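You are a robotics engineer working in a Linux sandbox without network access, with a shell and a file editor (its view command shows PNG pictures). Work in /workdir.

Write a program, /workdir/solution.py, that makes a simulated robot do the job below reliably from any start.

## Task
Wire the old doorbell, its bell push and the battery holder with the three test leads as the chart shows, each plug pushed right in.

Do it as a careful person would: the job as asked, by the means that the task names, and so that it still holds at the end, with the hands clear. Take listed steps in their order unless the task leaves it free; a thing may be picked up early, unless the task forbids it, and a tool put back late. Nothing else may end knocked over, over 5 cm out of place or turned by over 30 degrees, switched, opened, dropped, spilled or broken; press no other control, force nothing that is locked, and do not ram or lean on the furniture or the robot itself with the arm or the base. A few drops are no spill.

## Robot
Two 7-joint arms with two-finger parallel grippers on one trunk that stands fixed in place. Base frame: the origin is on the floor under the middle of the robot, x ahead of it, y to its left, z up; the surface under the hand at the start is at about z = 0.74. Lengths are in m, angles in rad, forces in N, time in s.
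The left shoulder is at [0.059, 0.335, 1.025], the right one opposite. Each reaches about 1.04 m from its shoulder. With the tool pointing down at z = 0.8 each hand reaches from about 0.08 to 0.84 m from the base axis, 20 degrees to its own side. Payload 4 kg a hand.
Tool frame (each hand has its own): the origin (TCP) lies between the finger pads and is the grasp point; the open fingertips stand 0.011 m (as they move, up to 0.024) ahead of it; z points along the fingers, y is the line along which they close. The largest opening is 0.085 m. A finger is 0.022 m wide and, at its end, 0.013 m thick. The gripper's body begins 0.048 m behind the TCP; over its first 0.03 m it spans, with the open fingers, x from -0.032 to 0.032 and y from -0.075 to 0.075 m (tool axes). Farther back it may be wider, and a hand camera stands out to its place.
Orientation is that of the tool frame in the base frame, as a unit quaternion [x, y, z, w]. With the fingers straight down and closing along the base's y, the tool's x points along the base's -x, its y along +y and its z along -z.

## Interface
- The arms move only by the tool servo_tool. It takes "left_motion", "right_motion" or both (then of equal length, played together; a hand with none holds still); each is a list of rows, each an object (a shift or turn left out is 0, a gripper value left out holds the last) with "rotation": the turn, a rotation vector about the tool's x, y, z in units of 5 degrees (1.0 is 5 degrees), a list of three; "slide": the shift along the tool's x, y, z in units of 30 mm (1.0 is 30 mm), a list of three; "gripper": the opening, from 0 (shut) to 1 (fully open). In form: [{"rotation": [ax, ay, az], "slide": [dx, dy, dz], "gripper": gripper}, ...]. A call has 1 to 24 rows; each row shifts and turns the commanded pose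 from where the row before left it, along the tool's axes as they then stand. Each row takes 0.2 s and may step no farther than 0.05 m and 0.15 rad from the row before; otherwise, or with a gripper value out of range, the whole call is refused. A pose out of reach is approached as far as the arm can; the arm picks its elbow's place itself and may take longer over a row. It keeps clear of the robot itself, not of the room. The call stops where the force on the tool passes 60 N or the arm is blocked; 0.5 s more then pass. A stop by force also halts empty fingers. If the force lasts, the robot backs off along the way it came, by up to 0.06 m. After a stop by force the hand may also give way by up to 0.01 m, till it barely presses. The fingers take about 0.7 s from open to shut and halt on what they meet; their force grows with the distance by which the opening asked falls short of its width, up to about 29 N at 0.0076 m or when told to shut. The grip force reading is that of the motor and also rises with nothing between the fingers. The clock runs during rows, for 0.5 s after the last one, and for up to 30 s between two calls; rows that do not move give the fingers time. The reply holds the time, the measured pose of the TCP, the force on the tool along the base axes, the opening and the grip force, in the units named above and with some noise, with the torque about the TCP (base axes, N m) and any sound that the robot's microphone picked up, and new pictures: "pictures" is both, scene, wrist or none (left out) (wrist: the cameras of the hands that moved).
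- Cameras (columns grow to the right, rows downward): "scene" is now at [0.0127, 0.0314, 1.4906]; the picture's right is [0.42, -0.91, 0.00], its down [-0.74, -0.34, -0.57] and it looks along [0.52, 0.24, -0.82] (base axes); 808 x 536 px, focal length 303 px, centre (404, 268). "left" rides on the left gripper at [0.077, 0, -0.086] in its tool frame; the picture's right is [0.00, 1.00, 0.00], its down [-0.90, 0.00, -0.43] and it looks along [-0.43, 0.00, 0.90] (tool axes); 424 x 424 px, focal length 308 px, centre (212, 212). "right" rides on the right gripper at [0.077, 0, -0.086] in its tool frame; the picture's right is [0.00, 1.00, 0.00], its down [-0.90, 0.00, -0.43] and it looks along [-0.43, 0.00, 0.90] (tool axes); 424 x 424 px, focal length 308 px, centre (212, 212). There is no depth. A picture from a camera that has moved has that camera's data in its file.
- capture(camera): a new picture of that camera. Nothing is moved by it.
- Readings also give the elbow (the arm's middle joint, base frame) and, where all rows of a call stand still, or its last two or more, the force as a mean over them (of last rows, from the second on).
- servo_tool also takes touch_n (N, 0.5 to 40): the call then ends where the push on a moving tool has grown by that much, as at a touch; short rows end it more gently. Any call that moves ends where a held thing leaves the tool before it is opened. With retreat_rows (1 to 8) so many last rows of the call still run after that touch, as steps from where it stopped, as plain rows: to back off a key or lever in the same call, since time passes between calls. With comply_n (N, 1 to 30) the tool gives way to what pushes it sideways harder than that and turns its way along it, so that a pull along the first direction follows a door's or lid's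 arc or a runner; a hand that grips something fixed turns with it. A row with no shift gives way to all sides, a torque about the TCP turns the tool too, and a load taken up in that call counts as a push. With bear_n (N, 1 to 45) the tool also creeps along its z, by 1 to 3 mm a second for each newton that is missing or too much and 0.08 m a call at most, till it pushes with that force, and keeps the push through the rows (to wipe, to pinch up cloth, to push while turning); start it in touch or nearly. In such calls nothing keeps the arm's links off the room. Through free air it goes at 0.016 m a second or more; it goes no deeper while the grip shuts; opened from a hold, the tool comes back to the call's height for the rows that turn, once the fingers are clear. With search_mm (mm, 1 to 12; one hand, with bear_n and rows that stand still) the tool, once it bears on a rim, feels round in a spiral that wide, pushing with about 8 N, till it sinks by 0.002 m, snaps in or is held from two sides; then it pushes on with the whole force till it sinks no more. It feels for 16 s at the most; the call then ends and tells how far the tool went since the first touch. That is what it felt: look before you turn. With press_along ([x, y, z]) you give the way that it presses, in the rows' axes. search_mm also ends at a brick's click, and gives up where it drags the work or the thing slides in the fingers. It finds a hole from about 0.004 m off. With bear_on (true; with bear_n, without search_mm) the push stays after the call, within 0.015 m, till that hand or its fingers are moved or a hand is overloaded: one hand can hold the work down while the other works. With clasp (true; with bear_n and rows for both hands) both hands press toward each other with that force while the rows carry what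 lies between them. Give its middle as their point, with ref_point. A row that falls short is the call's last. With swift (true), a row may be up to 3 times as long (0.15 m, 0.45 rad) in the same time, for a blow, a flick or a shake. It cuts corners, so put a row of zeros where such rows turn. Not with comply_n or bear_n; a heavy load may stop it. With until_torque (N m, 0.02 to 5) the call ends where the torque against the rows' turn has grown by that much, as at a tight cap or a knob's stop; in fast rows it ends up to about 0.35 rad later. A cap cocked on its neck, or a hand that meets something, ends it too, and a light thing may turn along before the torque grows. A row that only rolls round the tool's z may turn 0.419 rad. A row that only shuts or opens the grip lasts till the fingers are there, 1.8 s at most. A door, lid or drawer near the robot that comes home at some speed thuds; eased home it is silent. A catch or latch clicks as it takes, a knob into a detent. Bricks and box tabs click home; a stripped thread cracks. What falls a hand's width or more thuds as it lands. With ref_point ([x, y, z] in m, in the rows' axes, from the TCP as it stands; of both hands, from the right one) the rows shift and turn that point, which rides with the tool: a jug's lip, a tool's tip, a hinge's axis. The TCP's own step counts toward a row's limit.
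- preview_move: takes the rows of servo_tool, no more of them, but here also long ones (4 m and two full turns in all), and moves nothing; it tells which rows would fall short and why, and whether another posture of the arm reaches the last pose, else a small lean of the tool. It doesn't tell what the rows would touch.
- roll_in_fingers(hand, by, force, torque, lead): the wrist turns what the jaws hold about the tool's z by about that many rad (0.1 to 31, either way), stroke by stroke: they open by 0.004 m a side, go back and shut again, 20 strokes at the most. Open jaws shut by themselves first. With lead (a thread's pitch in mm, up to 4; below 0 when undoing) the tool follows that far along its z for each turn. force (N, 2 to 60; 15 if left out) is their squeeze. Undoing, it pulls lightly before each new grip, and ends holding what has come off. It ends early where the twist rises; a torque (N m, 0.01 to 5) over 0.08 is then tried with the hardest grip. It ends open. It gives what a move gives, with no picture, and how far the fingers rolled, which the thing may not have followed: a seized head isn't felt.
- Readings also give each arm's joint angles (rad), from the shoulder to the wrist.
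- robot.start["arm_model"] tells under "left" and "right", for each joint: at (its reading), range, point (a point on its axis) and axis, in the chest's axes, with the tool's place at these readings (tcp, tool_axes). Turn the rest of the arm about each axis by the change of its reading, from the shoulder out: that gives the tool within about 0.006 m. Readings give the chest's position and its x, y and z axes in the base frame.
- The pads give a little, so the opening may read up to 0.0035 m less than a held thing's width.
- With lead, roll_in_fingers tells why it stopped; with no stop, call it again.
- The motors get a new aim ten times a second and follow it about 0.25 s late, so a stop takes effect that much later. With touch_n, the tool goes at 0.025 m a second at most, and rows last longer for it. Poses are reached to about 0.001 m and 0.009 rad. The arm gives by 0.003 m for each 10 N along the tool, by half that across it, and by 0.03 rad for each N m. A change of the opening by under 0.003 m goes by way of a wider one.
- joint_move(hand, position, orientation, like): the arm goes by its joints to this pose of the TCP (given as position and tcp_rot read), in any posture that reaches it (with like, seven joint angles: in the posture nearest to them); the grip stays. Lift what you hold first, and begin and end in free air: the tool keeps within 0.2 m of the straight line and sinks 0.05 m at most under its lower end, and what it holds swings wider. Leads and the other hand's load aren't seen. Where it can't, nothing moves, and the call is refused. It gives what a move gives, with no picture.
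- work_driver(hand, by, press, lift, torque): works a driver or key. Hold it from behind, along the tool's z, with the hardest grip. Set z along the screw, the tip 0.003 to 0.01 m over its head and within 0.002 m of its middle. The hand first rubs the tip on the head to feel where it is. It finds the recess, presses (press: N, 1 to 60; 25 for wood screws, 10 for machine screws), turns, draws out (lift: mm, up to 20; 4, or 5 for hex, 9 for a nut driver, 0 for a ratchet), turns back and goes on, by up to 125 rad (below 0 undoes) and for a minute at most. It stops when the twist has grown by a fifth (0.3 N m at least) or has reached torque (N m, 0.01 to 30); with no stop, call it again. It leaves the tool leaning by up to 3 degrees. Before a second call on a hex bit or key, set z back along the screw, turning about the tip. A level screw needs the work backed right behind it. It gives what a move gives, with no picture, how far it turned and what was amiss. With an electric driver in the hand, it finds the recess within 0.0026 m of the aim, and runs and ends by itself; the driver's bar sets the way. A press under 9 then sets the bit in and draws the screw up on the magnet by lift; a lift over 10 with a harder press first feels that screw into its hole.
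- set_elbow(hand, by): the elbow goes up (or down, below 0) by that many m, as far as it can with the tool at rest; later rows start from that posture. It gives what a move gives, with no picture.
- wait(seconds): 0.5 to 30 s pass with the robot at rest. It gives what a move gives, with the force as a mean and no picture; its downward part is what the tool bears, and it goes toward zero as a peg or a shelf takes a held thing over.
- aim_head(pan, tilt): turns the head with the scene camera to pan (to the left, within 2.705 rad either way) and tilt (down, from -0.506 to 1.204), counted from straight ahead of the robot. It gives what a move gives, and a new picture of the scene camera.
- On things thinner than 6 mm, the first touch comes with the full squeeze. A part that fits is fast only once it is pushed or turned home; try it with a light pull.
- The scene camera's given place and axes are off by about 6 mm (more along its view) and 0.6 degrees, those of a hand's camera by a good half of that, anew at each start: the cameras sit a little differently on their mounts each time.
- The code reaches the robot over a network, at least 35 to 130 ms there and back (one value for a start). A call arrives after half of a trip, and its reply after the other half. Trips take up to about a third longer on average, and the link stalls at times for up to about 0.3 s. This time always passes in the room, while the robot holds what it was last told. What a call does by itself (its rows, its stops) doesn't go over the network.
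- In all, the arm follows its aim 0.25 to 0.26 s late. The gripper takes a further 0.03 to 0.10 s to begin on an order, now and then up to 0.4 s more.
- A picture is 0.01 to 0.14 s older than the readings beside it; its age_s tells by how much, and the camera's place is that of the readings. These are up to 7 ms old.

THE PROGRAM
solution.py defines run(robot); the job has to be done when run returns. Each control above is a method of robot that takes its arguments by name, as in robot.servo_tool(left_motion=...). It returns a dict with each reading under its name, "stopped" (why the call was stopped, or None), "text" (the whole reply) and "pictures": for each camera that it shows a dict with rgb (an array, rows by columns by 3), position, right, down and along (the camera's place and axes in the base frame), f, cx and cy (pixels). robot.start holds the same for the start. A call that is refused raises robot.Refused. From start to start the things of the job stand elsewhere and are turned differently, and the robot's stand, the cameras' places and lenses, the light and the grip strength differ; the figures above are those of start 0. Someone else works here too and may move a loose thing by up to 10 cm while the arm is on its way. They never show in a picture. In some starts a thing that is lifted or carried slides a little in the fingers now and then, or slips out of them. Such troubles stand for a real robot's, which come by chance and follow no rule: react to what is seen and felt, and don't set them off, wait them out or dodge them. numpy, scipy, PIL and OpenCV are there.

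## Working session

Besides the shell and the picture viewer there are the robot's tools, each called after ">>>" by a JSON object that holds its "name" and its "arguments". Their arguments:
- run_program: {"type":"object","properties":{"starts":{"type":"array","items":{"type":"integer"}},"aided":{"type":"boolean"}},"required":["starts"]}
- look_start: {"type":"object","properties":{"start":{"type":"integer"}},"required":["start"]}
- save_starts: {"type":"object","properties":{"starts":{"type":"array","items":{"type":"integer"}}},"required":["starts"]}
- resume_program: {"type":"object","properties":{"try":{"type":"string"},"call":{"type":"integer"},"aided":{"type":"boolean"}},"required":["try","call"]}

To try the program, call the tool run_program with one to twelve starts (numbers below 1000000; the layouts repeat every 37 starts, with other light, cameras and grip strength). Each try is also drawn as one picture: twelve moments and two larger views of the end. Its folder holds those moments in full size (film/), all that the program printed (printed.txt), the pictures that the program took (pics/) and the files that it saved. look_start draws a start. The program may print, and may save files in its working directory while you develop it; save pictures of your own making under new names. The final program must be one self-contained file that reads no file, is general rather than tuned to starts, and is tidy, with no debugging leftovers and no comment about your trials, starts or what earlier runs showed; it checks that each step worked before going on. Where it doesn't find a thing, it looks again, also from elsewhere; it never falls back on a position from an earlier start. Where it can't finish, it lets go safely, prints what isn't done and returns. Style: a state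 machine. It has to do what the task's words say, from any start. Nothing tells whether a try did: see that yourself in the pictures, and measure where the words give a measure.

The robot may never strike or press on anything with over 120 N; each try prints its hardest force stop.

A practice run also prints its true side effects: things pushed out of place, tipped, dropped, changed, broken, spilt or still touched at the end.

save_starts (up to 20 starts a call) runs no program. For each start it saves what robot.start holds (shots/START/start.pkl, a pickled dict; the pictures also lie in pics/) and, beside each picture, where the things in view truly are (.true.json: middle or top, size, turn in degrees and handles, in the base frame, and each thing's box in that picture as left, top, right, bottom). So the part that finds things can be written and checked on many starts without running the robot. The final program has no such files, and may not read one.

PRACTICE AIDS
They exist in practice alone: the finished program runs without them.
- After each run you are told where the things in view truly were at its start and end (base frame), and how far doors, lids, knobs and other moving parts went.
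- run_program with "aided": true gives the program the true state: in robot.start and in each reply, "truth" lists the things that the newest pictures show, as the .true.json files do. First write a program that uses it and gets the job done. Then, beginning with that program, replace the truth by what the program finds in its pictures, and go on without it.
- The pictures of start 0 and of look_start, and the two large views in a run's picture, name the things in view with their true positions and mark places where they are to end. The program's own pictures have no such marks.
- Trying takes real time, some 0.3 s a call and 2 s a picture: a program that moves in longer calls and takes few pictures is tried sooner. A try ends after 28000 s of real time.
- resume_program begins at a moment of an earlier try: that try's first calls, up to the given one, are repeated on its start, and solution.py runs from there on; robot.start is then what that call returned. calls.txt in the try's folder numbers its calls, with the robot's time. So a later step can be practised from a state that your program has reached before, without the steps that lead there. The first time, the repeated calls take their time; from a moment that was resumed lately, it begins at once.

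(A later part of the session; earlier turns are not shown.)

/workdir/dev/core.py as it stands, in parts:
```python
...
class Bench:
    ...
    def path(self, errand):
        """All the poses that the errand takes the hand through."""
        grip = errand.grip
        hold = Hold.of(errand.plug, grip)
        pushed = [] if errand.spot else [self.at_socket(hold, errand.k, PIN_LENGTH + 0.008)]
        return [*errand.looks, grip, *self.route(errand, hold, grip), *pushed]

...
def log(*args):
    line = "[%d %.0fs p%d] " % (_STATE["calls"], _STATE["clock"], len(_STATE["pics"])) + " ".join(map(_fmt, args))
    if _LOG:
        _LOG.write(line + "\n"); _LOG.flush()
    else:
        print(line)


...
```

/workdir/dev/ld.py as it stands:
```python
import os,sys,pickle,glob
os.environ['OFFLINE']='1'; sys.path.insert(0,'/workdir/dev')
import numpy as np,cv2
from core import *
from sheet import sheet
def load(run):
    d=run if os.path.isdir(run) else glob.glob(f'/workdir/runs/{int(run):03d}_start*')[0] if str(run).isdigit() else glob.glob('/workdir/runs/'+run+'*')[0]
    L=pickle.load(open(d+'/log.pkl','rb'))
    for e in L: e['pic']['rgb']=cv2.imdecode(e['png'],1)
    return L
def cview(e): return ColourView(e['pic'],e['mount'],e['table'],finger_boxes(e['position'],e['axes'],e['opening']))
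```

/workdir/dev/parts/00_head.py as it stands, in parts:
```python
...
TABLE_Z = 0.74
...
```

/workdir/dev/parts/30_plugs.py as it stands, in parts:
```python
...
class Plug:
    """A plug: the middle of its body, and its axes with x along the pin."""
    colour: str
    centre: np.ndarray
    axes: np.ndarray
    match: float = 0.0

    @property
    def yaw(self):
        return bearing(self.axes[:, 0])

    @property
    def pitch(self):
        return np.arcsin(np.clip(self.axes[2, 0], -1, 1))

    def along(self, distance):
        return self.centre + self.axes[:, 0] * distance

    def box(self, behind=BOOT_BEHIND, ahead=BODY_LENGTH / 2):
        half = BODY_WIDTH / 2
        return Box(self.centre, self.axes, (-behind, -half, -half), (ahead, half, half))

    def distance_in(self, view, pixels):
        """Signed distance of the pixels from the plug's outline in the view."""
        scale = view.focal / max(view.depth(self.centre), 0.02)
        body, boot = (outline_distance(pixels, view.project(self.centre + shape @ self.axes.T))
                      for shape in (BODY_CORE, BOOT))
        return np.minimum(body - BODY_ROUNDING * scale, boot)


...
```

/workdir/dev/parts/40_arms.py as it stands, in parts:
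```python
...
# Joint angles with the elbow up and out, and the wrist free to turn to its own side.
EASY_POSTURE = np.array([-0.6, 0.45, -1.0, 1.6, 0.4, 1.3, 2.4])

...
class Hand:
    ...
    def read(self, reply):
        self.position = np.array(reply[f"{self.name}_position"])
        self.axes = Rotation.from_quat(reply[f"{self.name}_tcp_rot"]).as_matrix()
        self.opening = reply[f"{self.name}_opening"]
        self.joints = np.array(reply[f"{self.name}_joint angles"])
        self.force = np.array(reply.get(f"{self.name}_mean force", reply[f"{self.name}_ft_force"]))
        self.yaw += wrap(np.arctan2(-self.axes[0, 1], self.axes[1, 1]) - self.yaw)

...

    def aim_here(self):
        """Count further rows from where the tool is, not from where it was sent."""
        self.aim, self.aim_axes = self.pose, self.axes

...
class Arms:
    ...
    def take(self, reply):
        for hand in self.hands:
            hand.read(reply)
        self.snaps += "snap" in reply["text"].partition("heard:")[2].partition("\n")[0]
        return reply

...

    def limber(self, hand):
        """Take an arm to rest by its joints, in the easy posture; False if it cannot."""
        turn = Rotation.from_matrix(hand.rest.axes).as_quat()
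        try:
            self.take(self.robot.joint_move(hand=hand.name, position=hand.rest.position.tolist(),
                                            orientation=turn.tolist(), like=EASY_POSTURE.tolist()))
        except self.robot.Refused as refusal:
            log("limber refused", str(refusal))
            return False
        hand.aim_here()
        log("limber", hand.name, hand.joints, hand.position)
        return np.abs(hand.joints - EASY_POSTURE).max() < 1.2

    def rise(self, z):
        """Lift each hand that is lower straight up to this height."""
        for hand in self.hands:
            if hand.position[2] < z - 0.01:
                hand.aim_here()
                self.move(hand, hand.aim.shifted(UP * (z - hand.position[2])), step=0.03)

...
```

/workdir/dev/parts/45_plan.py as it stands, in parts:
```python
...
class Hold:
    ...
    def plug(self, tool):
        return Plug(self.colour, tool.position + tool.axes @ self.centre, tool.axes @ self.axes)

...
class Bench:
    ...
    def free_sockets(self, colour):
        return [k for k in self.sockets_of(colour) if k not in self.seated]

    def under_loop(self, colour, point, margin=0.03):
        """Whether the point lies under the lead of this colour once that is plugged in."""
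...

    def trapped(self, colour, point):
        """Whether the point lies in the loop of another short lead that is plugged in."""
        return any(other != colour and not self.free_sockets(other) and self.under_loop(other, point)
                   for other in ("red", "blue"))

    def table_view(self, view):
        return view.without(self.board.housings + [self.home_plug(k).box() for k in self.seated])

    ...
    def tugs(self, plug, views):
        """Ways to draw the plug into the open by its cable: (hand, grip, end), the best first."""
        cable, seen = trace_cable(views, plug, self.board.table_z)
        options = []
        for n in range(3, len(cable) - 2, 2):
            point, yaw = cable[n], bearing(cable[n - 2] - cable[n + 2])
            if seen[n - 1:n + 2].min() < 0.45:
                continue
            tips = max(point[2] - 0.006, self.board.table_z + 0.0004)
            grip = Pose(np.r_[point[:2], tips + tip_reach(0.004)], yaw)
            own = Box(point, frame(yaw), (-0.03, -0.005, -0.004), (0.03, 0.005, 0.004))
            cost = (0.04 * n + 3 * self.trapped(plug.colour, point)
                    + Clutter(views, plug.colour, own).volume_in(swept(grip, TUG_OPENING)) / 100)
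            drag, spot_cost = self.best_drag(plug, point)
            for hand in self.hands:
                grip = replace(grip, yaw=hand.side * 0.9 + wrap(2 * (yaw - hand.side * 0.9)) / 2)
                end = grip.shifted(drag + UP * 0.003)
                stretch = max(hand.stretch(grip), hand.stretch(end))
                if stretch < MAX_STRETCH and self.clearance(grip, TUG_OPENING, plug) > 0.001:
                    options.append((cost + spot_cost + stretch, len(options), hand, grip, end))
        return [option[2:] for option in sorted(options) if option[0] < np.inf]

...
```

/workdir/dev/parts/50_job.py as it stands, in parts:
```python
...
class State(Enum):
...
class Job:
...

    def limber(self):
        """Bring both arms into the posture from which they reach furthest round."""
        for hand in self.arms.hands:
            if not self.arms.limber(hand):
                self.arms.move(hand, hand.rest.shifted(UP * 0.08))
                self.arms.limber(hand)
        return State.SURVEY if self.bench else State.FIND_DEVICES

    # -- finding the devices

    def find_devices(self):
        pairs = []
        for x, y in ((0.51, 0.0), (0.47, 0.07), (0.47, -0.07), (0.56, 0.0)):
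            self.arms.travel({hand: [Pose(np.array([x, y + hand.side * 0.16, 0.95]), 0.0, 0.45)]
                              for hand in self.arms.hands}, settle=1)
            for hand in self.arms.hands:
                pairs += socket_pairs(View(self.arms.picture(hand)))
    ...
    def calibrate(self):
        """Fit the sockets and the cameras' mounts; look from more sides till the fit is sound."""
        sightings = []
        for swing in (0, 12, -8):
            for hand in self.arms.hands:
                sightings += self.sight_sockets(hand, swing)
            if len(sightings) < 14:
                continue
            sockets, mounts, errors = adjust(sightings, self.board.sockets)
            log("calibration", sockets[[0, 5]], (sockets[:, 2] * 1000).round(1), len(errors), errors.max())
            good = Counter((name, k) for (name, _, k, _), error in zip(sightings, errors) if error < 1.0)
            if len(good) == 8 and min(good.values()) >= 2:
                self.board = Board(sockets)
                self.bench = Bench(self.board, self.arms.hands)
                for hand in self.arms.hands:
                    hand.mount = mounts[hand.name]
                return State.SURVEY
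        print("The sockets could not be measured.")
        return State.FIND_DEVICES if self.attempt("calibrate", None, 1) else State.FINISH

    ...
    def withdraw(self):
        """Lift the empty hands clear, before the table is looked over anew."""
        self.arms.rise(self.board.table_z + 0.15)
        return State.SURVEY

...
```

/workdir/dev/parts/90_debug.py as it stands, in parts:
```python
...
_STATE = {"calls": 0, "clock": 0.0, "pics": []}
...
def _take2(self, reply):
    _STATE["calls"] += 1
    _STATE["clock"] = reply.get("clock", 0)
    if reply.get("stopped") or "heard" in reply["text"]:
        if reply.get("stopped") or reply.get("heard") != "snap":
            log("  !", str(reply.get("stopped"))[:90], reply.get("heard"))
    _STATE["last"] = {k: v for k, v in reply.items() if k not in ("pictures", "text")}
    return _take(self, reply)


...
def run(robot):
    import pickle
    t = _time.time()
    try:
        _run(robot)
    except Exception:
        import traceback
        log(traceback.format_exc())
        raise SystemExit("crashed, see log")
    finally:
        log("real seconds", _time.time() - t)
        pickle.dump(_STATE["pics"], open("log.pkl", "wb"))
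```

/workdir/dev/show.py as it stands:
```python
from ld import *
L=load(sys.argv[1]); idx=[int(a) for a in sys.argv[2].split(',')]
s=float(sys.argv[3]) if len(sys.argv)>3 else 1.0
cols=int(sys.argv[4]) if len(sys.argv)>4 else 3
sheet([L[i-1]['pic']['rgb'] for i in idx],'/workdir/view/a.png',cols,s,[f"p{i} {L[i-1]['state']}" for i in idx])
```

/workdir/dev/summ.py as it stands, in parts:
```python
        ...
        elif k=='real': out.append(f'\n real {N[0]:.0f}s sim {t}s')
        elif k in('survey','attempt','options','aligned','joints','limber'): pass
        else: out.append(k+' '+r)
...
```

```bash
cd /workdir && grep -E "joints|blocked|errand |tug <" runs/016_start19/log.txt | grep -v attempt | cut -c1-190 | tail -22; grep -n -B8 "blocked" runs/016_start19/log.txt | cut -c1-150 | grep -v attempt | tail -24; grep -E " joints .* -1\.[0-9] -?0\.[0-9]\]" runs/016_*/log.txt | cut -c1-200
```

```text
[109 212s p32] joints [[0.0 0.8 -0.9 1.0 0.6 1.6 2.3] [-0.3 0.7 -0.9 1.2 0.6 1.5 2.5]]
[109 212s p32] errand <b 0.6297 -0.1480 0.7470 y-6 p-0 m0.88> 4 right 14 -0.001 None
[133 256s p38] joints [[0.0 0.8 -0.9 1.0 0.6 1.6 2.3] [-0.4 0.7 -1.0 1.2 0.6 1.5 2.5]]
[133 256s p38] errand <b 0.5983 -0.0403 0.7470 y56 p0 m0.89> 3 right 14 -0.001 None
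[155 299s p44] joints [[0.0 0.8 -1.0 1.0 0.6 1.6 2.2] [-0.4 0.7 -1.0 1.2 0.6 1.5 2.5]]
[164 314s p46] tug <r 0.5787 -0.1146 0.7470 y-41 p-0 m0.87> right [0.5462 -0.0872 0.7643] -58.07 [0.4804 -0.1111 0.7673] 0.01136 0.0031
[170 324s p48] joints [[0.0 0.8 -1.0 1.0 0.6 1.6 2.2] [-0.4 0.7 -1.0 1.2 0.6 1.5 2.5]]
[170 324s p48] errand <r 0.5144 -0.1509 0.7470 y-80 p-0 m0.85> 1 right 26 -0.001 None
[178 336s p52] joints [[0.0 0.8 -1.0 1.0 0.6 1.6 2.2] [-0.4 0.7 -1.0 1.2 0.6 1.5 2.5]]
[187 352s p54] tug <r 0.5144 -0.1507 0.7470 y-80 p-0 m0.85> right [0.5092 -0.0858 0.7643] -115.8 [0.5214 -0.0169 0.7673] 0.3114 0.0034
[193 363s p56] joints [[0.0 0.8 -1.0 1.0 0.6 1.6 2.3] [-0.4 0.7 -1.0 1.2 0.6 1.5 2.5]]
[193 363s p56] errand <r 0.5268 -0.0847 0.7470 y-81 p-0 m0.87> 1 right 26 -0.001 None
[201 376s p60] joints [[0.0 0.8 -1.0 1.0 0.7 1.6 2.2] [-0.4 0.7 -1.0 1.2 0.6 1.5 2.5]]
[210 393s p62] tug <r 0.5269 -0.0847 0.7470 y-80 p-0 m0.87> left [0.5276 -0.0091 0.7643] 73.16 [0.5626 0.0515 0.7673] 1.211 0.0029
[216 402s p64] joints [[0.0 0.8 -0.9 1.0 0.6 1.6 2.3] [-0.4 0.7 -1.0 1.2 0.6 1.5 2.5]]
[216 402s p64] errand <r 0.5770 -0.0226 0.7470 y-67 p-0 m0.86> 1 left 14 -0.001 None
[240 454s p70] joints [[-0.1 1.0 -1.4 1.0 1.0 1.7 2.1] [-0.4 0.7 -1.0 1.2 0.6 1.5 2.5]]
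[240 454s p70] errand <r 0.5872 -0.0297 0.7470 y-52 p-0 m0.88> 2 right 14 -0.001 None
[241 457s p70]   ! stopped in row 8 (left hand): the arm was blocked (upper arm on something outside); the co None
[243 458s p71]   ! stopped in row 2 (left hand): the arm was blocked (upper arm on something outside); the co None
[268 505s p76]   ! stopped in row 14 (left hand): the arm was blocked (upper arm on something outside); the c None
[271 507s p77]   ! stopped in row 2 (left hand): the arm was blocked (upper arm on something outside); the co None
124-[232 446s p67] pushed [17.1 -0.3 0.1] [-16.4 4.3 5.7] 1
125-[236 450s p68] seat 1 0.2704 0.9019
126-[240 454s p70] survey [<r 0.5872 -0.0297 0.7470 y-52 p-0 m0.88>]
127-[240 454s p70] joints [[-0.1 1.0 -1.4 1.0 1.0 1.7 2.1] [-0.4 0.7 -1.0 1.2 0.6 1.5 2.5]]
129-[240 454s p70] options [[0 2 11]]
131-[240 454s p70] errand <r 0.5872 -0.0297 0.7470 y-52 p-0 m0.88> 2 right 14 -0.001 None
132:[241 457s p70]   ! stopped in row 8 (left hand): the arm was blocked (upper arm on something outside); the co None
133:[243 458s p71]   ! stopped in row 2 (left hand): the arm was blocked (upper arm on something outside); the co None
--
139-[255 482s p73] entered [10.6 0.1 -1.8] [-3.6 0.9 -4.6]
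140-[256 486s p73] pushed [16.8 0.2 -1.6] [-19.3 -4.5 4.2] 1
141-[260 491s p74] seat 2 0.616 0.9197
143-[263 495s p75] seat 0 -0.4703 0.8823
144-[263 495s p75] seat 1 0.1571 0.8825
145-[266 499s p76] seat 2 0.3417 0.9107
146-[266 499s p76] seat 3 -0.3879 0.8994
147:[268 505s p76]   ! stopped in row 14 (left hand): the arm was blocked (upper arm on something outside); the c None
148-[269 505s p77] seat 4 -0.08296 0.9189
149-[269 505s p77] seat 5 -0.5388 0.8666
150:[271 507s p77]   ! stopped in row 2 (left hand): the arm was blocked (upper arm on something outside); the co None
runs/016_start14/log.txt:[26 46s p12] joints [[-0.1 0.5 -1.0 1.6 0.5 1.3 2.1] [1.2 0.5 1.5 1.8 2.7 -1.3 0.3]]
runs/016_start14/log.txt:[51 90s p18] joints [[-0.1 0.5 -1.0 1.6 0.5 1.3 2.1] [1.2 0.5 1.5 1.8 2.7 -1.3 0.3]]
runs/016_start14/log.txt:[73 127s p24] joints [[-0.1 0.5 -1.0 1.6 0.5 1.3 2.1] [1.2 0.4 1.4 1.8 2.7 -1.3 0.3]]
runs/016_start14/log.txt:[89 155s p28] joints [[-0.1 0.5 -1.0 1.6 0.5 1.3 2.1] [1.1 0.3 1.2 1.8 2.8 -1.2 0.1]]
runs/016_start14/log.txt:[112 202s p34] joints [[-0.1 0.5 -1.1 1.6 0.5 1.3 2.1] [1.1 0.3 1.2 1.8 2.8 -1.2 0.1]]
runs/016_start14/log.txt:[135 242s p40] joints [[-0.1 0.5 -1.0 1.6 0.5 1.3 2.1] [1.0 0.3 1.1 1.8 2.9 -1.2 0.1]]
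runs/016_start14/log.txt:[163 301s p46] joints [[-0.1 0.5 -1.0 1.6 0.5 1.3 2.1] [0.9 0.3 0.9 1.8 2.9 -1.2 -0.0]]
runs/016_start27/log.txt:[26 40s p12] joints [[-0.3 0.5 -1.1 1.6 0.4 1.3 2.2] [1.2 0.4 1.3 1.7 2.7 -1.3 0.1]]
runs/016_start27/log.txt:[48 84s p18] joints [[-0.3 0.5 -1.1 1.6 0.4 1.3 2.2] [1.2 0.4 1.3 1.8 2.7 -1.3 0.1]]
runs/016_start27/log.txt:[72 126s p24] joints [[-0.3 0.5 -1.1 1.6 0.4 1.3 2.2] [1.2 0.4 1.3 1.8 2.7 -1.3 0.1]]
runs/016_start27/log.txt:[86 152s p28] joints [[-0.3 0.5 -1.1 1.6 0.4 1.3 2.2] [1.2 0.4 1.3 1.8 2.7 -1.3 0.1]]
runs/016_start27/log.txt:[103 183s p32] joints [[-0.3 0.5 -1.2 1.6 0.5 1.3 2.1] [1.2 0.4 1.3 1.8 2.7 -1.3 0.1]]
runs/016_start27/log.txt:[125 224s p38] joints [[-0.3 0.5 -1.2 1.6 0.5 1.3 2.1] [1.2 0.4 1.3 1.7 2.7 -1.3 0.1]]
runs/016_start27/log.txt:[146 264s p44] joints [[-0.3 0.5 -1.2 1.6 0.5 1.3 2.1] [1.2 0.4 1.4 1.8 2.7 -1.3 0.1]]
runs/016_start27/log.txt:[170 321s p50] joints [[-0.3 0.5 -1.2 1.6 0.5 1.3 2.1] [1.2 0.4 1.3 1.8 2.7 -1.3 0.1]]
```

View /workdir/runs/016_start19/film.png

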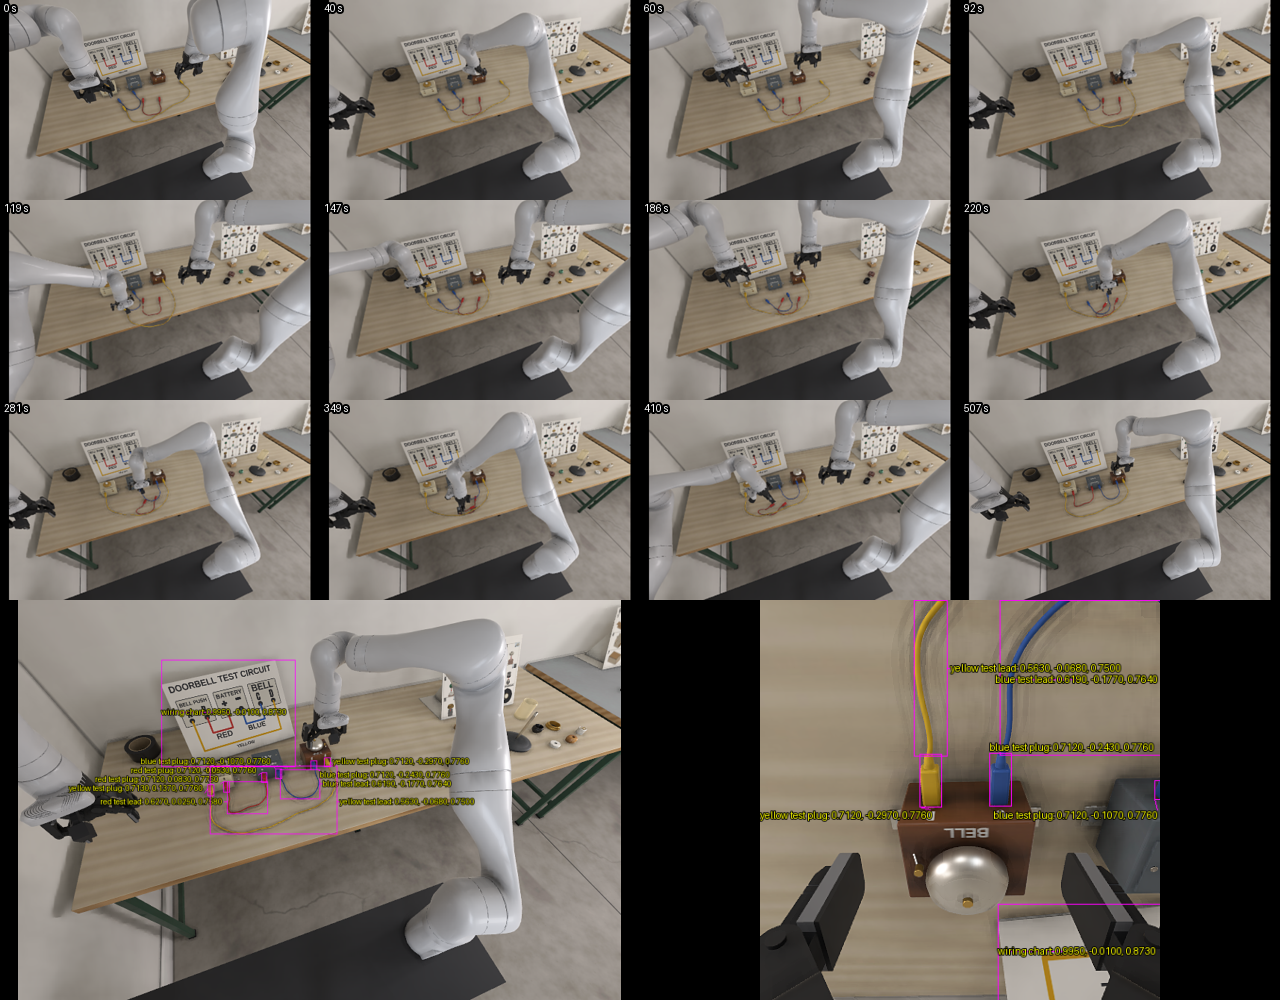

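```bash
cd /workdir && head -28 runs/016_start14/calls.txt | tr '\n' ';'; echo; head -28 runs/016_start27/calls.txt | tr '\n' ';'; echo; head -28 runs/016_start21/calls.txt | tr '\n' ';'; echo; cat shots/19/pics/000_scene.json; ls shots/19/pics
```

```text
1 3.9 s joint_move;2 11.8 s joint_move;3 13.8 s servo_tool;4 14.0 s capture;5 15.5 s capture;6 19.6 s servo_tool;7 19.7 s capture;8 22.3 s servo_tool;9 22.4 s capture;10 25.2 s servo_tool;11 25.3 s capture;12 27.6 s servo_tool;13 27.7 s capture;14 28.8 s servo_tool;15 32.6 s servo_tool;16 32.7 s capture;17 35.8 s servo_tool;18 35.9 s capture;19 39.2 s servo_tool;20 39.3 s capture;21 41.6 s servo_tool;22 41.7 s capture;23 42.8 s servo_tool;24 46.0 s servo_tool;25 46.1 s capture;26 46.2 s capture;27 50.8 s preview_move;28 52.8 s servo_tool;
1 4.0 s joint_move;2 5.5 s joint_move;3 7.6 s servo_tool;4 7.7 s capture;5 9.2 s capture;6 13.2 s servo_tool;7 13.3 s capture;8 16.0 s servo_tool;9 16.1 s capture;10 19.2 s servo_tool;11 19.3 s capture;12 21.6 s servo_tool;13 21.7 s capture;14 22.8 s servo_tool;15 26.2 s servo_tool;16 26.4 s capture;17 29.7 s servo_tool;18 29.8 s capture;19 33.4 s servo_tool;20 33.5 s capture;21 35.8 s servo_tool;22 35.9 s capture;23 37.1 s servo_tool;24 40.2 s servo_tool;25 40.3 s capture;26 40.5 s capture;27 45.3 s preview_move;28 47.5 s servo_tool;
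1 2.6 s joint_move;2 4.6 s joint_move;3 6.7 s servo_tool;4 6.8 s capture;5 8.4 s capture;6 12.3 s servo_tool;7 12.4 s capture;8 15.3 s servo_tool;9 15.4 s capture;10 18.8 s servo_tool;11 18.9 s capture;12 21.2 s servo_tool;13 21.4 s capture;14 22.6 s servo_tool;15 25.5 s servo_tool;16 25.7 s capture;17 28.3 s servo_tool;18 28.4 s capture;19 31.3 s servo_tool;20 31.4 s capture;21 33.8 s servo_tool;22 33.9 s capture;23 35.0 s servo_tool;24 38.3 s servo_tool;25 38.4 s capture;26 38.6 s capture;27 43.4 s preview_move;28 45.6 s servo_tool;
{"position": [0.0184, -0.025, 1.4944], "right": [-0.318, -0.9481, 0.0], "down": [-0.7493, 0.2514, -0.6127], "along": [0.5809, -0.1948, -0.7903], "f": 351.0, "cx": 404.0, "cy": 268.0, "age_s": 0.046}000_left.json
000_left.png
000_left.true.json
000_right.json
000_right.png
000_right.true.json
000_scene.json
000_scene.png
000_scene.true.json
```

View /workdir/runs/016_start19/film/01_40s.png

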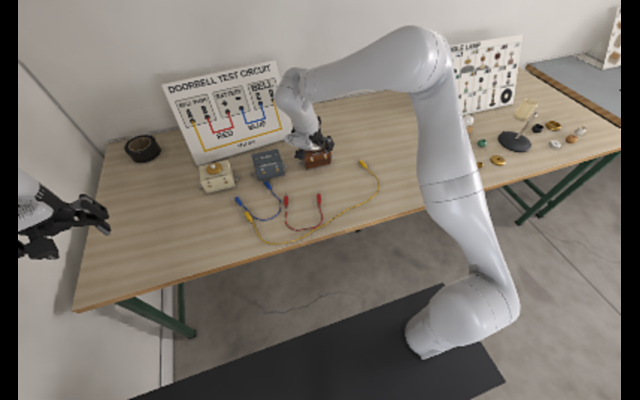

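```bash
cd /workdir && python3 - <<'E'
import json,numpy as np
c=json.load(open('shots/19/pics/000_scene.json'))
def bp(u,v,z):
    u=(u-18.5)/0.7463; v=v/0.7463
    r=np.array(c['right'])*(u-404)/c['f']+np.array(c['down'])*(v-268)/c['f']+np.array(c['along'])
    p=np.array(c['position']); return (p+r*(z-p[2])/r[2]).round(3)
print('floor',bp(174,340,0),bp(174,380,0),bp(177,295,0))
print('table',bp(72,311,.74),bp(109,141,.74))
E
python3 - <<'E'
import sys; sys.path.insert(0,'/workdir/dev')
import cv2,numpy as np
ims=[cv2.resize(cv2.imread(f'/workdir/shots/{i}/pics/000_scene.png'),(404,268),interpolation=cv2.INTER_AREA) for i in (0,4,11,14,16,18,7,22,33)]
cv2.imwrite('/workdir/view/a.png',np.vstack([np.hstack(ims[i:i+3]) for i in (0,3,6)]))
E
```

```text
floor [0.497 0.601 0.   ] [0.319 0.6   0.   ] [0.731 0.586 0.   ]
table [0.424 0.557 0.74 ] [1.182 0.567 0.74 ]
```

View /workdir/view/a.png

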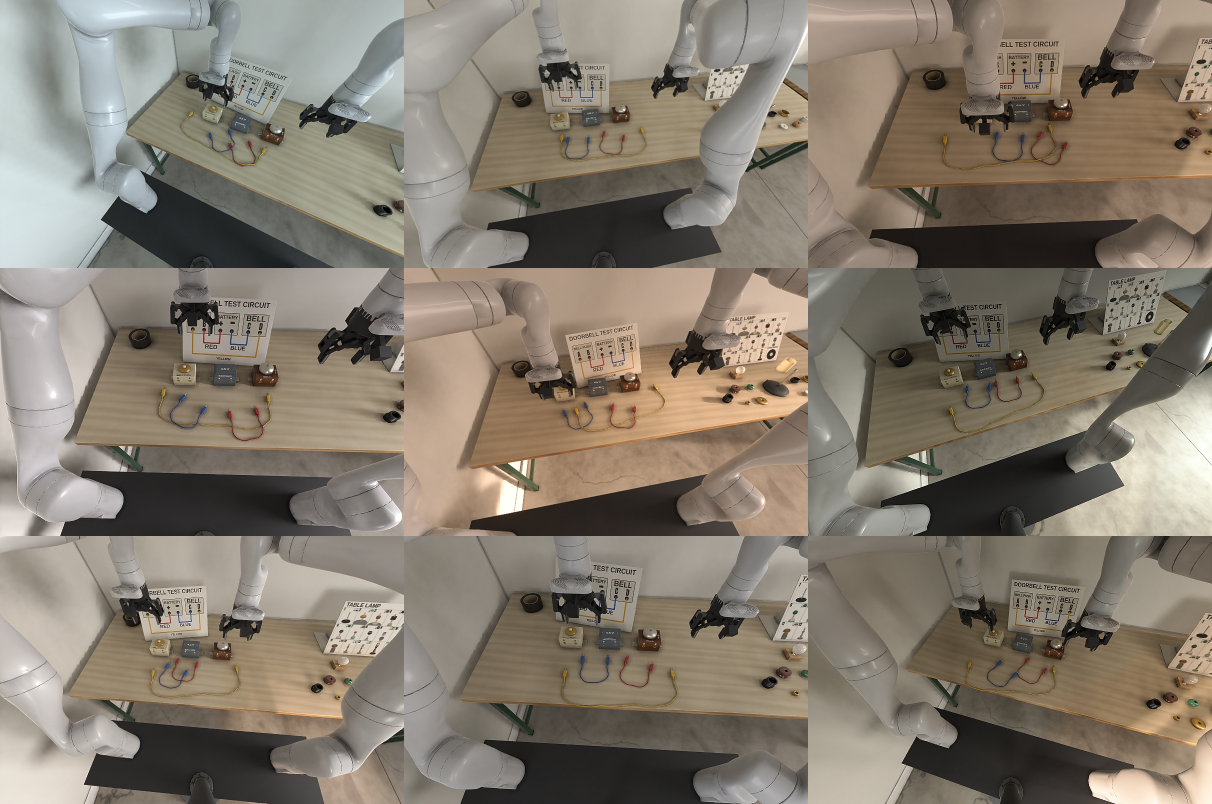

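```bash
cd /workdir && awk '/errand <y.* 5 right/,/seat 5/' runs/016_start17/log.txt | grep -v attempt | cut -c1-140; grep -E " calibration" runs/016_start17/log.txt; awk '/errand <r.* y4[34] /,/seat 1/' runs/016_start21/log.txt | grep -v attempt| cut -c1-140;  awk '/errand <y.* 0 left/,/seat 0/' runs/016_start11/log.txt | grep -v attempt| cut -c1-140; cat > dev/ent.py <<'E'
import glob,re,sys,numpy as np
np.set_printoptions(precision=2,suppress=True,linewidth=200)
R=[]
for d in sum([sorted(glob.glob(f'/workdir/runs/{int(a):03d}_start*')) for a in sys.argv[1:]],[]):
    al=None
    for l in open(d+'/log.txt'):
        r=l.split('] ',1)[-1]
        N=[float(x) for x in re.findall(r'-?\d+\.?\d*(?:e-?\d+)?',r)]
        if r.startswith('errand'): w=r.split(); hand=w[9]=='left'; k=int(w[8]); first=True; col=w[1][1]
        if r.startswith('sight'): sg=N[:2]
        if r.startswith('aligned'): al=N
        if r.startswith('pushed') and N[-1] and al:
            R.append([hand,k,*sg,al[1],al[2],N[1],N[2],N[4],N[5],N[1]+N[4]/6.7,N[2]+N[5]/4, 'rby'.index(col)]); al=None
R=np.array(R)
for h in (1,0):
    S=R[R[:,0]==h]; print('hand',h,len(S),'mean',S.mean(0)[2:12],'\n   sd',S.std(0)[2:12])
print('corr sight/z',np.corrcoef(R[:,2:4].mean(1),R[:,7])[0,1], 'force z',np.corrcoef(R[:,2:4].mean(1),R[:,9])[0,1])
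E
python3 dev/ent.py 15 16
```

```text
[47 78s p18] errand <y 0.5571 -0.2135 0.7458 y-3 p-0 m0.85> 5 right 14 -0.001 None
[51 85s p20] look <y 0.5570 -0.2143 0.7458 y-3 p-0 m0.87> hindrance 0 -0.001 0 False
[55 93s p20] gripped 0.3935 0.0138
[56 99s p20] carried True [-0.8 0.3 -0.2] 0.0138
[57 99s p21] sight [1.3 -1.1] 0.936
[59 102s p21] aligned [-3.8 -0.3 0.2]
[60 104s p21]   ! stopped in row 9 (right hand): the force on the tool changed by as much as was asked; the  None
[60 104s p21] entered [0.3888 -0.0844 -0.4343] [0.3 -0.3 0.9]
[62 106s p22] sight [1.3 -2.7] 0.9252
[63 107s p22] aligned [-3.9 0.1 1.9]
[64 110s p22]   ! stopped in row 10 (right hand): the force on the tool changed by as much as was asked; the None
[64 110s p22] entered [0.3 0.4 1.6] [-0.8 0.1 0.1]
[66 111s p23] sight [1.3 -2.3] 0.9094
[67 113s p23] aligned [-3.3 0.3 -1.5]
[68 116s p23] entered [10.2 0.7 -2.1] [-3.9 1.6 -0.5]
[69 119s p23] pushed [15.5 0.6 -2.3] [-20.0 -0.1 6.1] 0
[70 121s p23] pushed [16.8 0.8 -2.3] [-19.0 0.1 5.2] 1
[74 126s p24] seat 5 0.305 0.8788
[23 35s p10] calibration [[0.6704 0.1865 0.7745] [0.6697 -0.248 0.7753]] [774.5 774.5 774.7 774.7 775.1 775.3] 20 0.315
[143 254s p44] errand <r 0.3808 -0.0137 0.7474 y44 p0 m0.90> 1 left 14 -0.001 None
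[147 260s p46] look <r 0.3802 -0.0155 0.7517 y44 p1 m0.91> hindrance 0 -0.001 0 False
[151 268s p46] gripped 1.684 0.0143
[153 290s p46] carried True [0.6 -0.3 -0.5] 0.0143
[154 290s p47] sight [-3.5 -1.9] 0.929
[157 294s p47] aligned [-5.7 0.2 0.1]
[158 297s p47]   ! stopped in row 11 (left hand): the force on the tool changed by as much as was asked; the  None
[158 297s p47] entered [1.0 0.7 -0.2] [-2.6 0.7 -0.5]
[160 299s p48] sight [-2.7 -1.1] 0.9215
[161 300s p48] aligned [-3.5 0.2 2.1]
[162 304s p48] entered [10.6 -0.5 2.4] [-2.8 -1.6 2.6]
[163 307s p48] pushed [16.8 -0.7 1.7] [-12.8 -0.5 3.0] 1
[167 311s p49] seat 1 0.8032 0.9148
[26 40s p12] errand <y 0.5239 0.2665 0.7469 y6 p0 m0.86> 0 left 14 -0.001 None
[30 49s p14] look <y 0.5246 0.2671 0.7469 y6 p0 m0.87> hindrance 0 -0.001 0 False
[35 57s p14] gripped -0.1557 0.0141
[36 67s p14] carried True [-0.7 0.6 0.4] 0.0141
[37 67s p15] sight [0.4 -2.8] 0.9386
[43 73s p15] aligned [-3.3 -0.7 -0.5]
[44 77s p15] entered [9.1 0.3 -2.0] [-5.4 1.8 -1.4]
[45 80s p15] pushed [12.3 0.4 -2.4] [-23.5 4.5 6.8] 0
[46 82s p15] pushed [14.4 0.2 -2.1] [-23.0 3.4 4.4] 0
[47 83s p15] pushed [16.0 0.5 -2.1] [-22.8 2.1 2.6] 1
[51 88s p16] seat 0 0.3711 0.8814
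hand 1 73 mean [ 0.83  0.01  0.06 -0.02 -0.01 -0.15  2.23  4.48  0.32  0.97] 
   sd [1.15 1.15 0.32 0.47 0.6  0.57 1.84 1.32 0.77 0.72]
hand 0 70 mean [ 0.81 -0.37 -0.02 -0.01  0.24 -0.43 -1.89  4.31 -0.04  0.65] 
   sd [0.97 1.08 0.36 0.43 0.68 0.59 1.69 1.27 0.83 0.71]
corr sight/z -0.10608127495086324 force z 0.2316091817754322
```

```bash
cd /workdir/dev && python3 show.py 016_start17 25,29,41,45,48,53,58,64,67,72,75,80 0.85 4; grep -E "options|errand <|tug <|look <" ../runs/016_start17/log.txt | tail -28 | cut -c1-170
```

```text
[118 201s p36] errand <r 0.5301 -0.0691 0.7458 y-70 p-0 m0.87> 2 right 14 -0.001 None
[122 209s p38] look <r 0.5304 -0.0698 0.7458 y-70 p-0 m0.89> hindrance 0 -0.001 0 False
[140 242s p42] options [[3.7 4 8] [7.7 3 12]]
[149 256s p44] tug <b 0.5239 0.0666 0.7458 y47 p0 m0.89> left [0.4952 0.0349 0.7631] 71.21 [0.4294 0.0589 0.7661] 1.008 0.0028
[155 265s p46] options [[2 4 8] [6 3 12]]
[155 265s p46] errand <b 0.4541 0.0842 0.7458 y84 p0 m0.87> 4 right 14 -0.001 None
[159 274s p48] look <b 0.4538 0.0840 0.7458 y84 p0 m0.88> hindrance 1126 -0.013 0.004 False
[163 280s p50] options [[4.2 4 8] [6 3 12]]
[172 296s p52] tug <b 0.4540 0.0837 0.7458 y84 p0 m0.87> right [0.4492 -0.0145 0.7631] -137.7 [0.3956 -0.0595 0.7661] 0.9081 0.0037
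[178 307s p54] options [[2.5 4 8] [6 3 12]]
[178 307s p54] errand <b 0.4238 0.0356 0.7458 y71 p0 m0.88> 4 right 14 -0.001 None
[182 313s p56] look <b 0.4237 0.0355 0.7458 y72 p0 m0.88> hindrance 5.863 -0.013 0 False
[197 353s p59] options [[3 4 8] [6 3 12]]
[197 353s p59] errand <b 0.5863 -0.1957 0.7458 y15 p0 m0.90> 4 right 14 -0.001 None
[201 359s p61] look <b 0.5866 -0.1960 0.7458 y15 p0 m0.91> hindrance 0 -0.001 0 False
[218 394s p65] options [[0 3 10]]
[218 394s p65] errand <b 0.4687 -0.0762 0.7458 y88 p0 m0.86> 3 left 14 -0.001 None
[222 400s p67] look <b 0.4696 -0.0758 0.7458 y88 p0 m0.86> hindrance 650.8 0.0015 0.004 True
[226 406s p69] options [[2.2 3 10]]
[234 420s p71] tug <b 0.4688 -0.0762 0.7458 y88 p0 m0.87> right [0.5033 -0.2087 0.7649] -26.45 [0.4833 -0.2433 0.7679] 3.008 0.0031
[240 427s p73] options [[0.5 3 9]]
[240 427s p73] errand <b 0.4677 -0.1115 0.7458 y81 p0 m0.91> 3 left 14 -0.001 None
[244 434s p75] look <b 0.4687 -0.1115 0.7458 y81 p0 m0.88> hindrance 809 0.0015 0.004 True
[248 439s p77] options [[2.7 3 9]]
[257 454s p79] tug <b 0.4676 -0.1115 0.7458 y82 p0 m0.91> right [0.4629 -0.154 0.7637] -102.1 [0.3971 -0.1301 0.7667] 4.308 0.0032
[263 464s p81] options [[1 3 10]]
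[263 464s p81] errand <b 0.4106 -0.0921 0.7458 y106 p0 m0.90> 3 left 14 -0.001 None
[267 471s p83] look <b 0.4113 -0.0917 0.7458 y106 p0 m0.90> hindrance 0 -0.001 0 False
```

View /workdir/view/a.png

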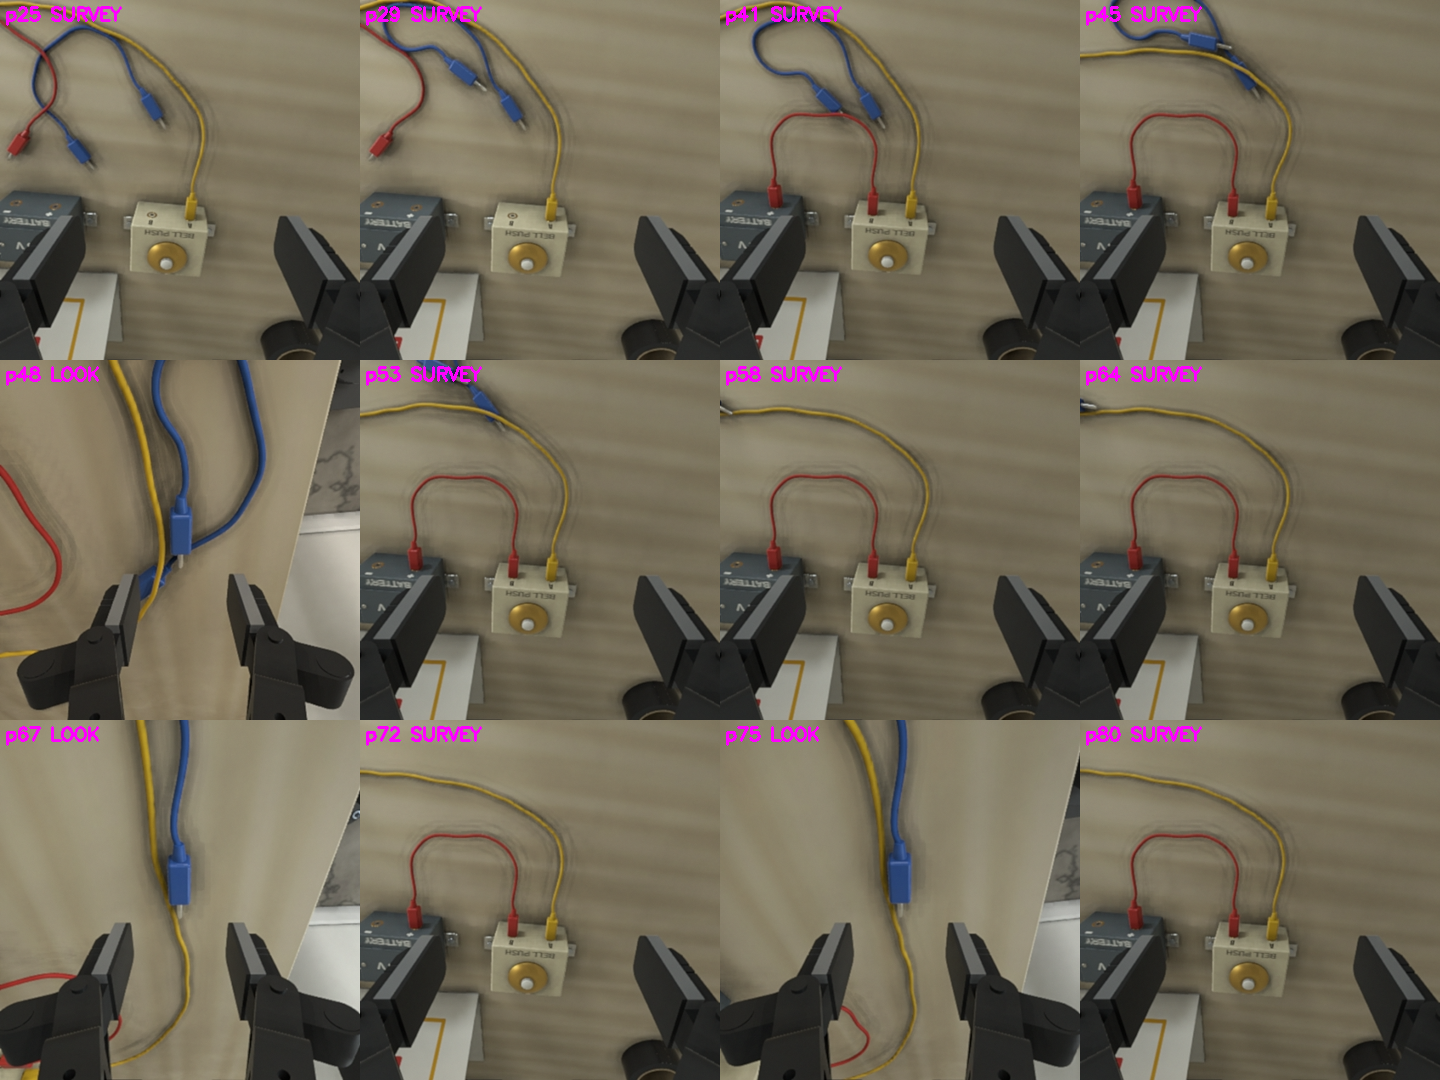

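```bash
cd /workdir && cat > dev/ed.py <<'E'
A='/workdir/dev/parts/40_arms.py'; P='/workdir/dev/parts/45_plan.py'; J='/workdir/dev/parts/50_job.py'; D='/workdir/dev/parts/90_debug.py'; G='/workdir/dev/parts/30_plugs.py'; S='/workdir/dev/parts/20_sockets.py'; H='/workdir/dev/parts/00_head.py'; V='/workdir/dev/parts/10_view.py'
def sub(path, old, new):
    s=open(path).read()
    assert s.count(old)==1, (path, s.count(old), old[:60])
    open(path,'w').write(s.replace(old,new))
def between(path, a, b, new):
    s=open(path).read()
    i=s.index(a); j=s.index(b,i)
    open(path,'w').write(s[:i]+new+s[j:])
E
cd dev && python3 - <<'E'
from ed import *
sub(A,'EASY_POSTURE = np.array([-0.6, 0.45, -1.0, 1.6, 0.4, 1.3, 2.4])','EASY_POSTURE = (-0.7, 0.3, -0.95, 1.75, 0.3, 1.2, 2.6)')
sub(A,'''    def aim_here(self):''','''    @property
    def cramped(self):
        """Whether the elbow has swung far in or out, towards the wall, or the wrist is flipped."""
        return abs(self.joints[2] - EASY_POSTURE[2]) > 0.27 or self.joints[5] < 0

    def aim_here(self):''')
between(A,'    def limber(self, hand):','    def rise(','''    def limber(self, hand):
        """Take an arm to rest by its joints, in the easy posture, if it can go there."""
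        turn = Rotation.from_matrix(hand.rest.axes).as_quat()
        log("limber", hand.name, hand.joints, hand.position)
        try:
            self.take(self.robot.joint_move(hand=hand.name, position=hand.rest.position.tolist(),
                                            orientation=turn.tolist(), like=list(EASY_POSTURE)))
        except self.robot.Refused as refusal:
            print(f"The {hand.name} arm could not change its posture from here: {refusal}")
        hand.aim_here()
        log("limber", hand.name, hand.joints, hand.position)

''')
between(J,'    def limber(self):','    # -- finding the devices','''    def limber(self):
        """Bring a cramped arm back into the easy posture, well above the devices."""
        for hand in self.arms.hands:
            for height in (0.23, 0.32):
                if hand.cramped:
                    self.arms.rise(TABLE_Z + height)
                    self.arms.limber(hand)
        return State.SURVEY if self.bench else State.FIND_DEVICES

''')
sub(J,'''                    hand.mount = mounts[hand.name]
                return State.SURVEY''','''                    hand.mount = mounts[hand.name]
                return State.LIMBER''')
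sub(J,'''        self.arms.rise(self.board.table_z + 0.15)
        return State.SURVEY''','''        self.arms.rise(self.board.table_z + 0.15)
        return State.LIMBER''')
between(P,'    def trapped(self','    def table_view','''    def trapped(self, colour, point, margin=0.0):
        """Whether the point lies in the loop of another short lead that is plugged in."""
        return any(self.under_loop(other, point, margin) for other in ("red", "blue")
                   if other != colour and not self.free_sockets(other))

''')
sub(P,'3 * self.trapped(plug.colour, point)','3 * self.trapped(plug.colour, point, 0.025)')
sub(D,'''    _STATE["last"] =''','''    if reply["left_elbow"][1] > _STATE.get("elbow", (0,))[0]:
        _STATE["elbow"] = (reply["left_elbow"][1], _STATE.get("state"), _STATE["calls"])
    _STATE["last"] =''')
sub(D,'''        log("real seconds"''','''        log("elbow", round(_STATE["job"].board.origin[1] + 0.68 - _STATE["elbow"][0], 3), _STATE["elbow"][1])
        log("real seconds"''')
s=open('summ.py').read()
s=s.replace("        elif k in('survey'","        elif k=='limber': out.append('L' if 'L' not in out[-1:] else '')\n        elif k in('survey'")
open('summ.py','w').write(s)
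E
sh build.sh
```

```text
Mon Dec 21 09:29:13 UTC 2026
unused: []
unused members: []
```

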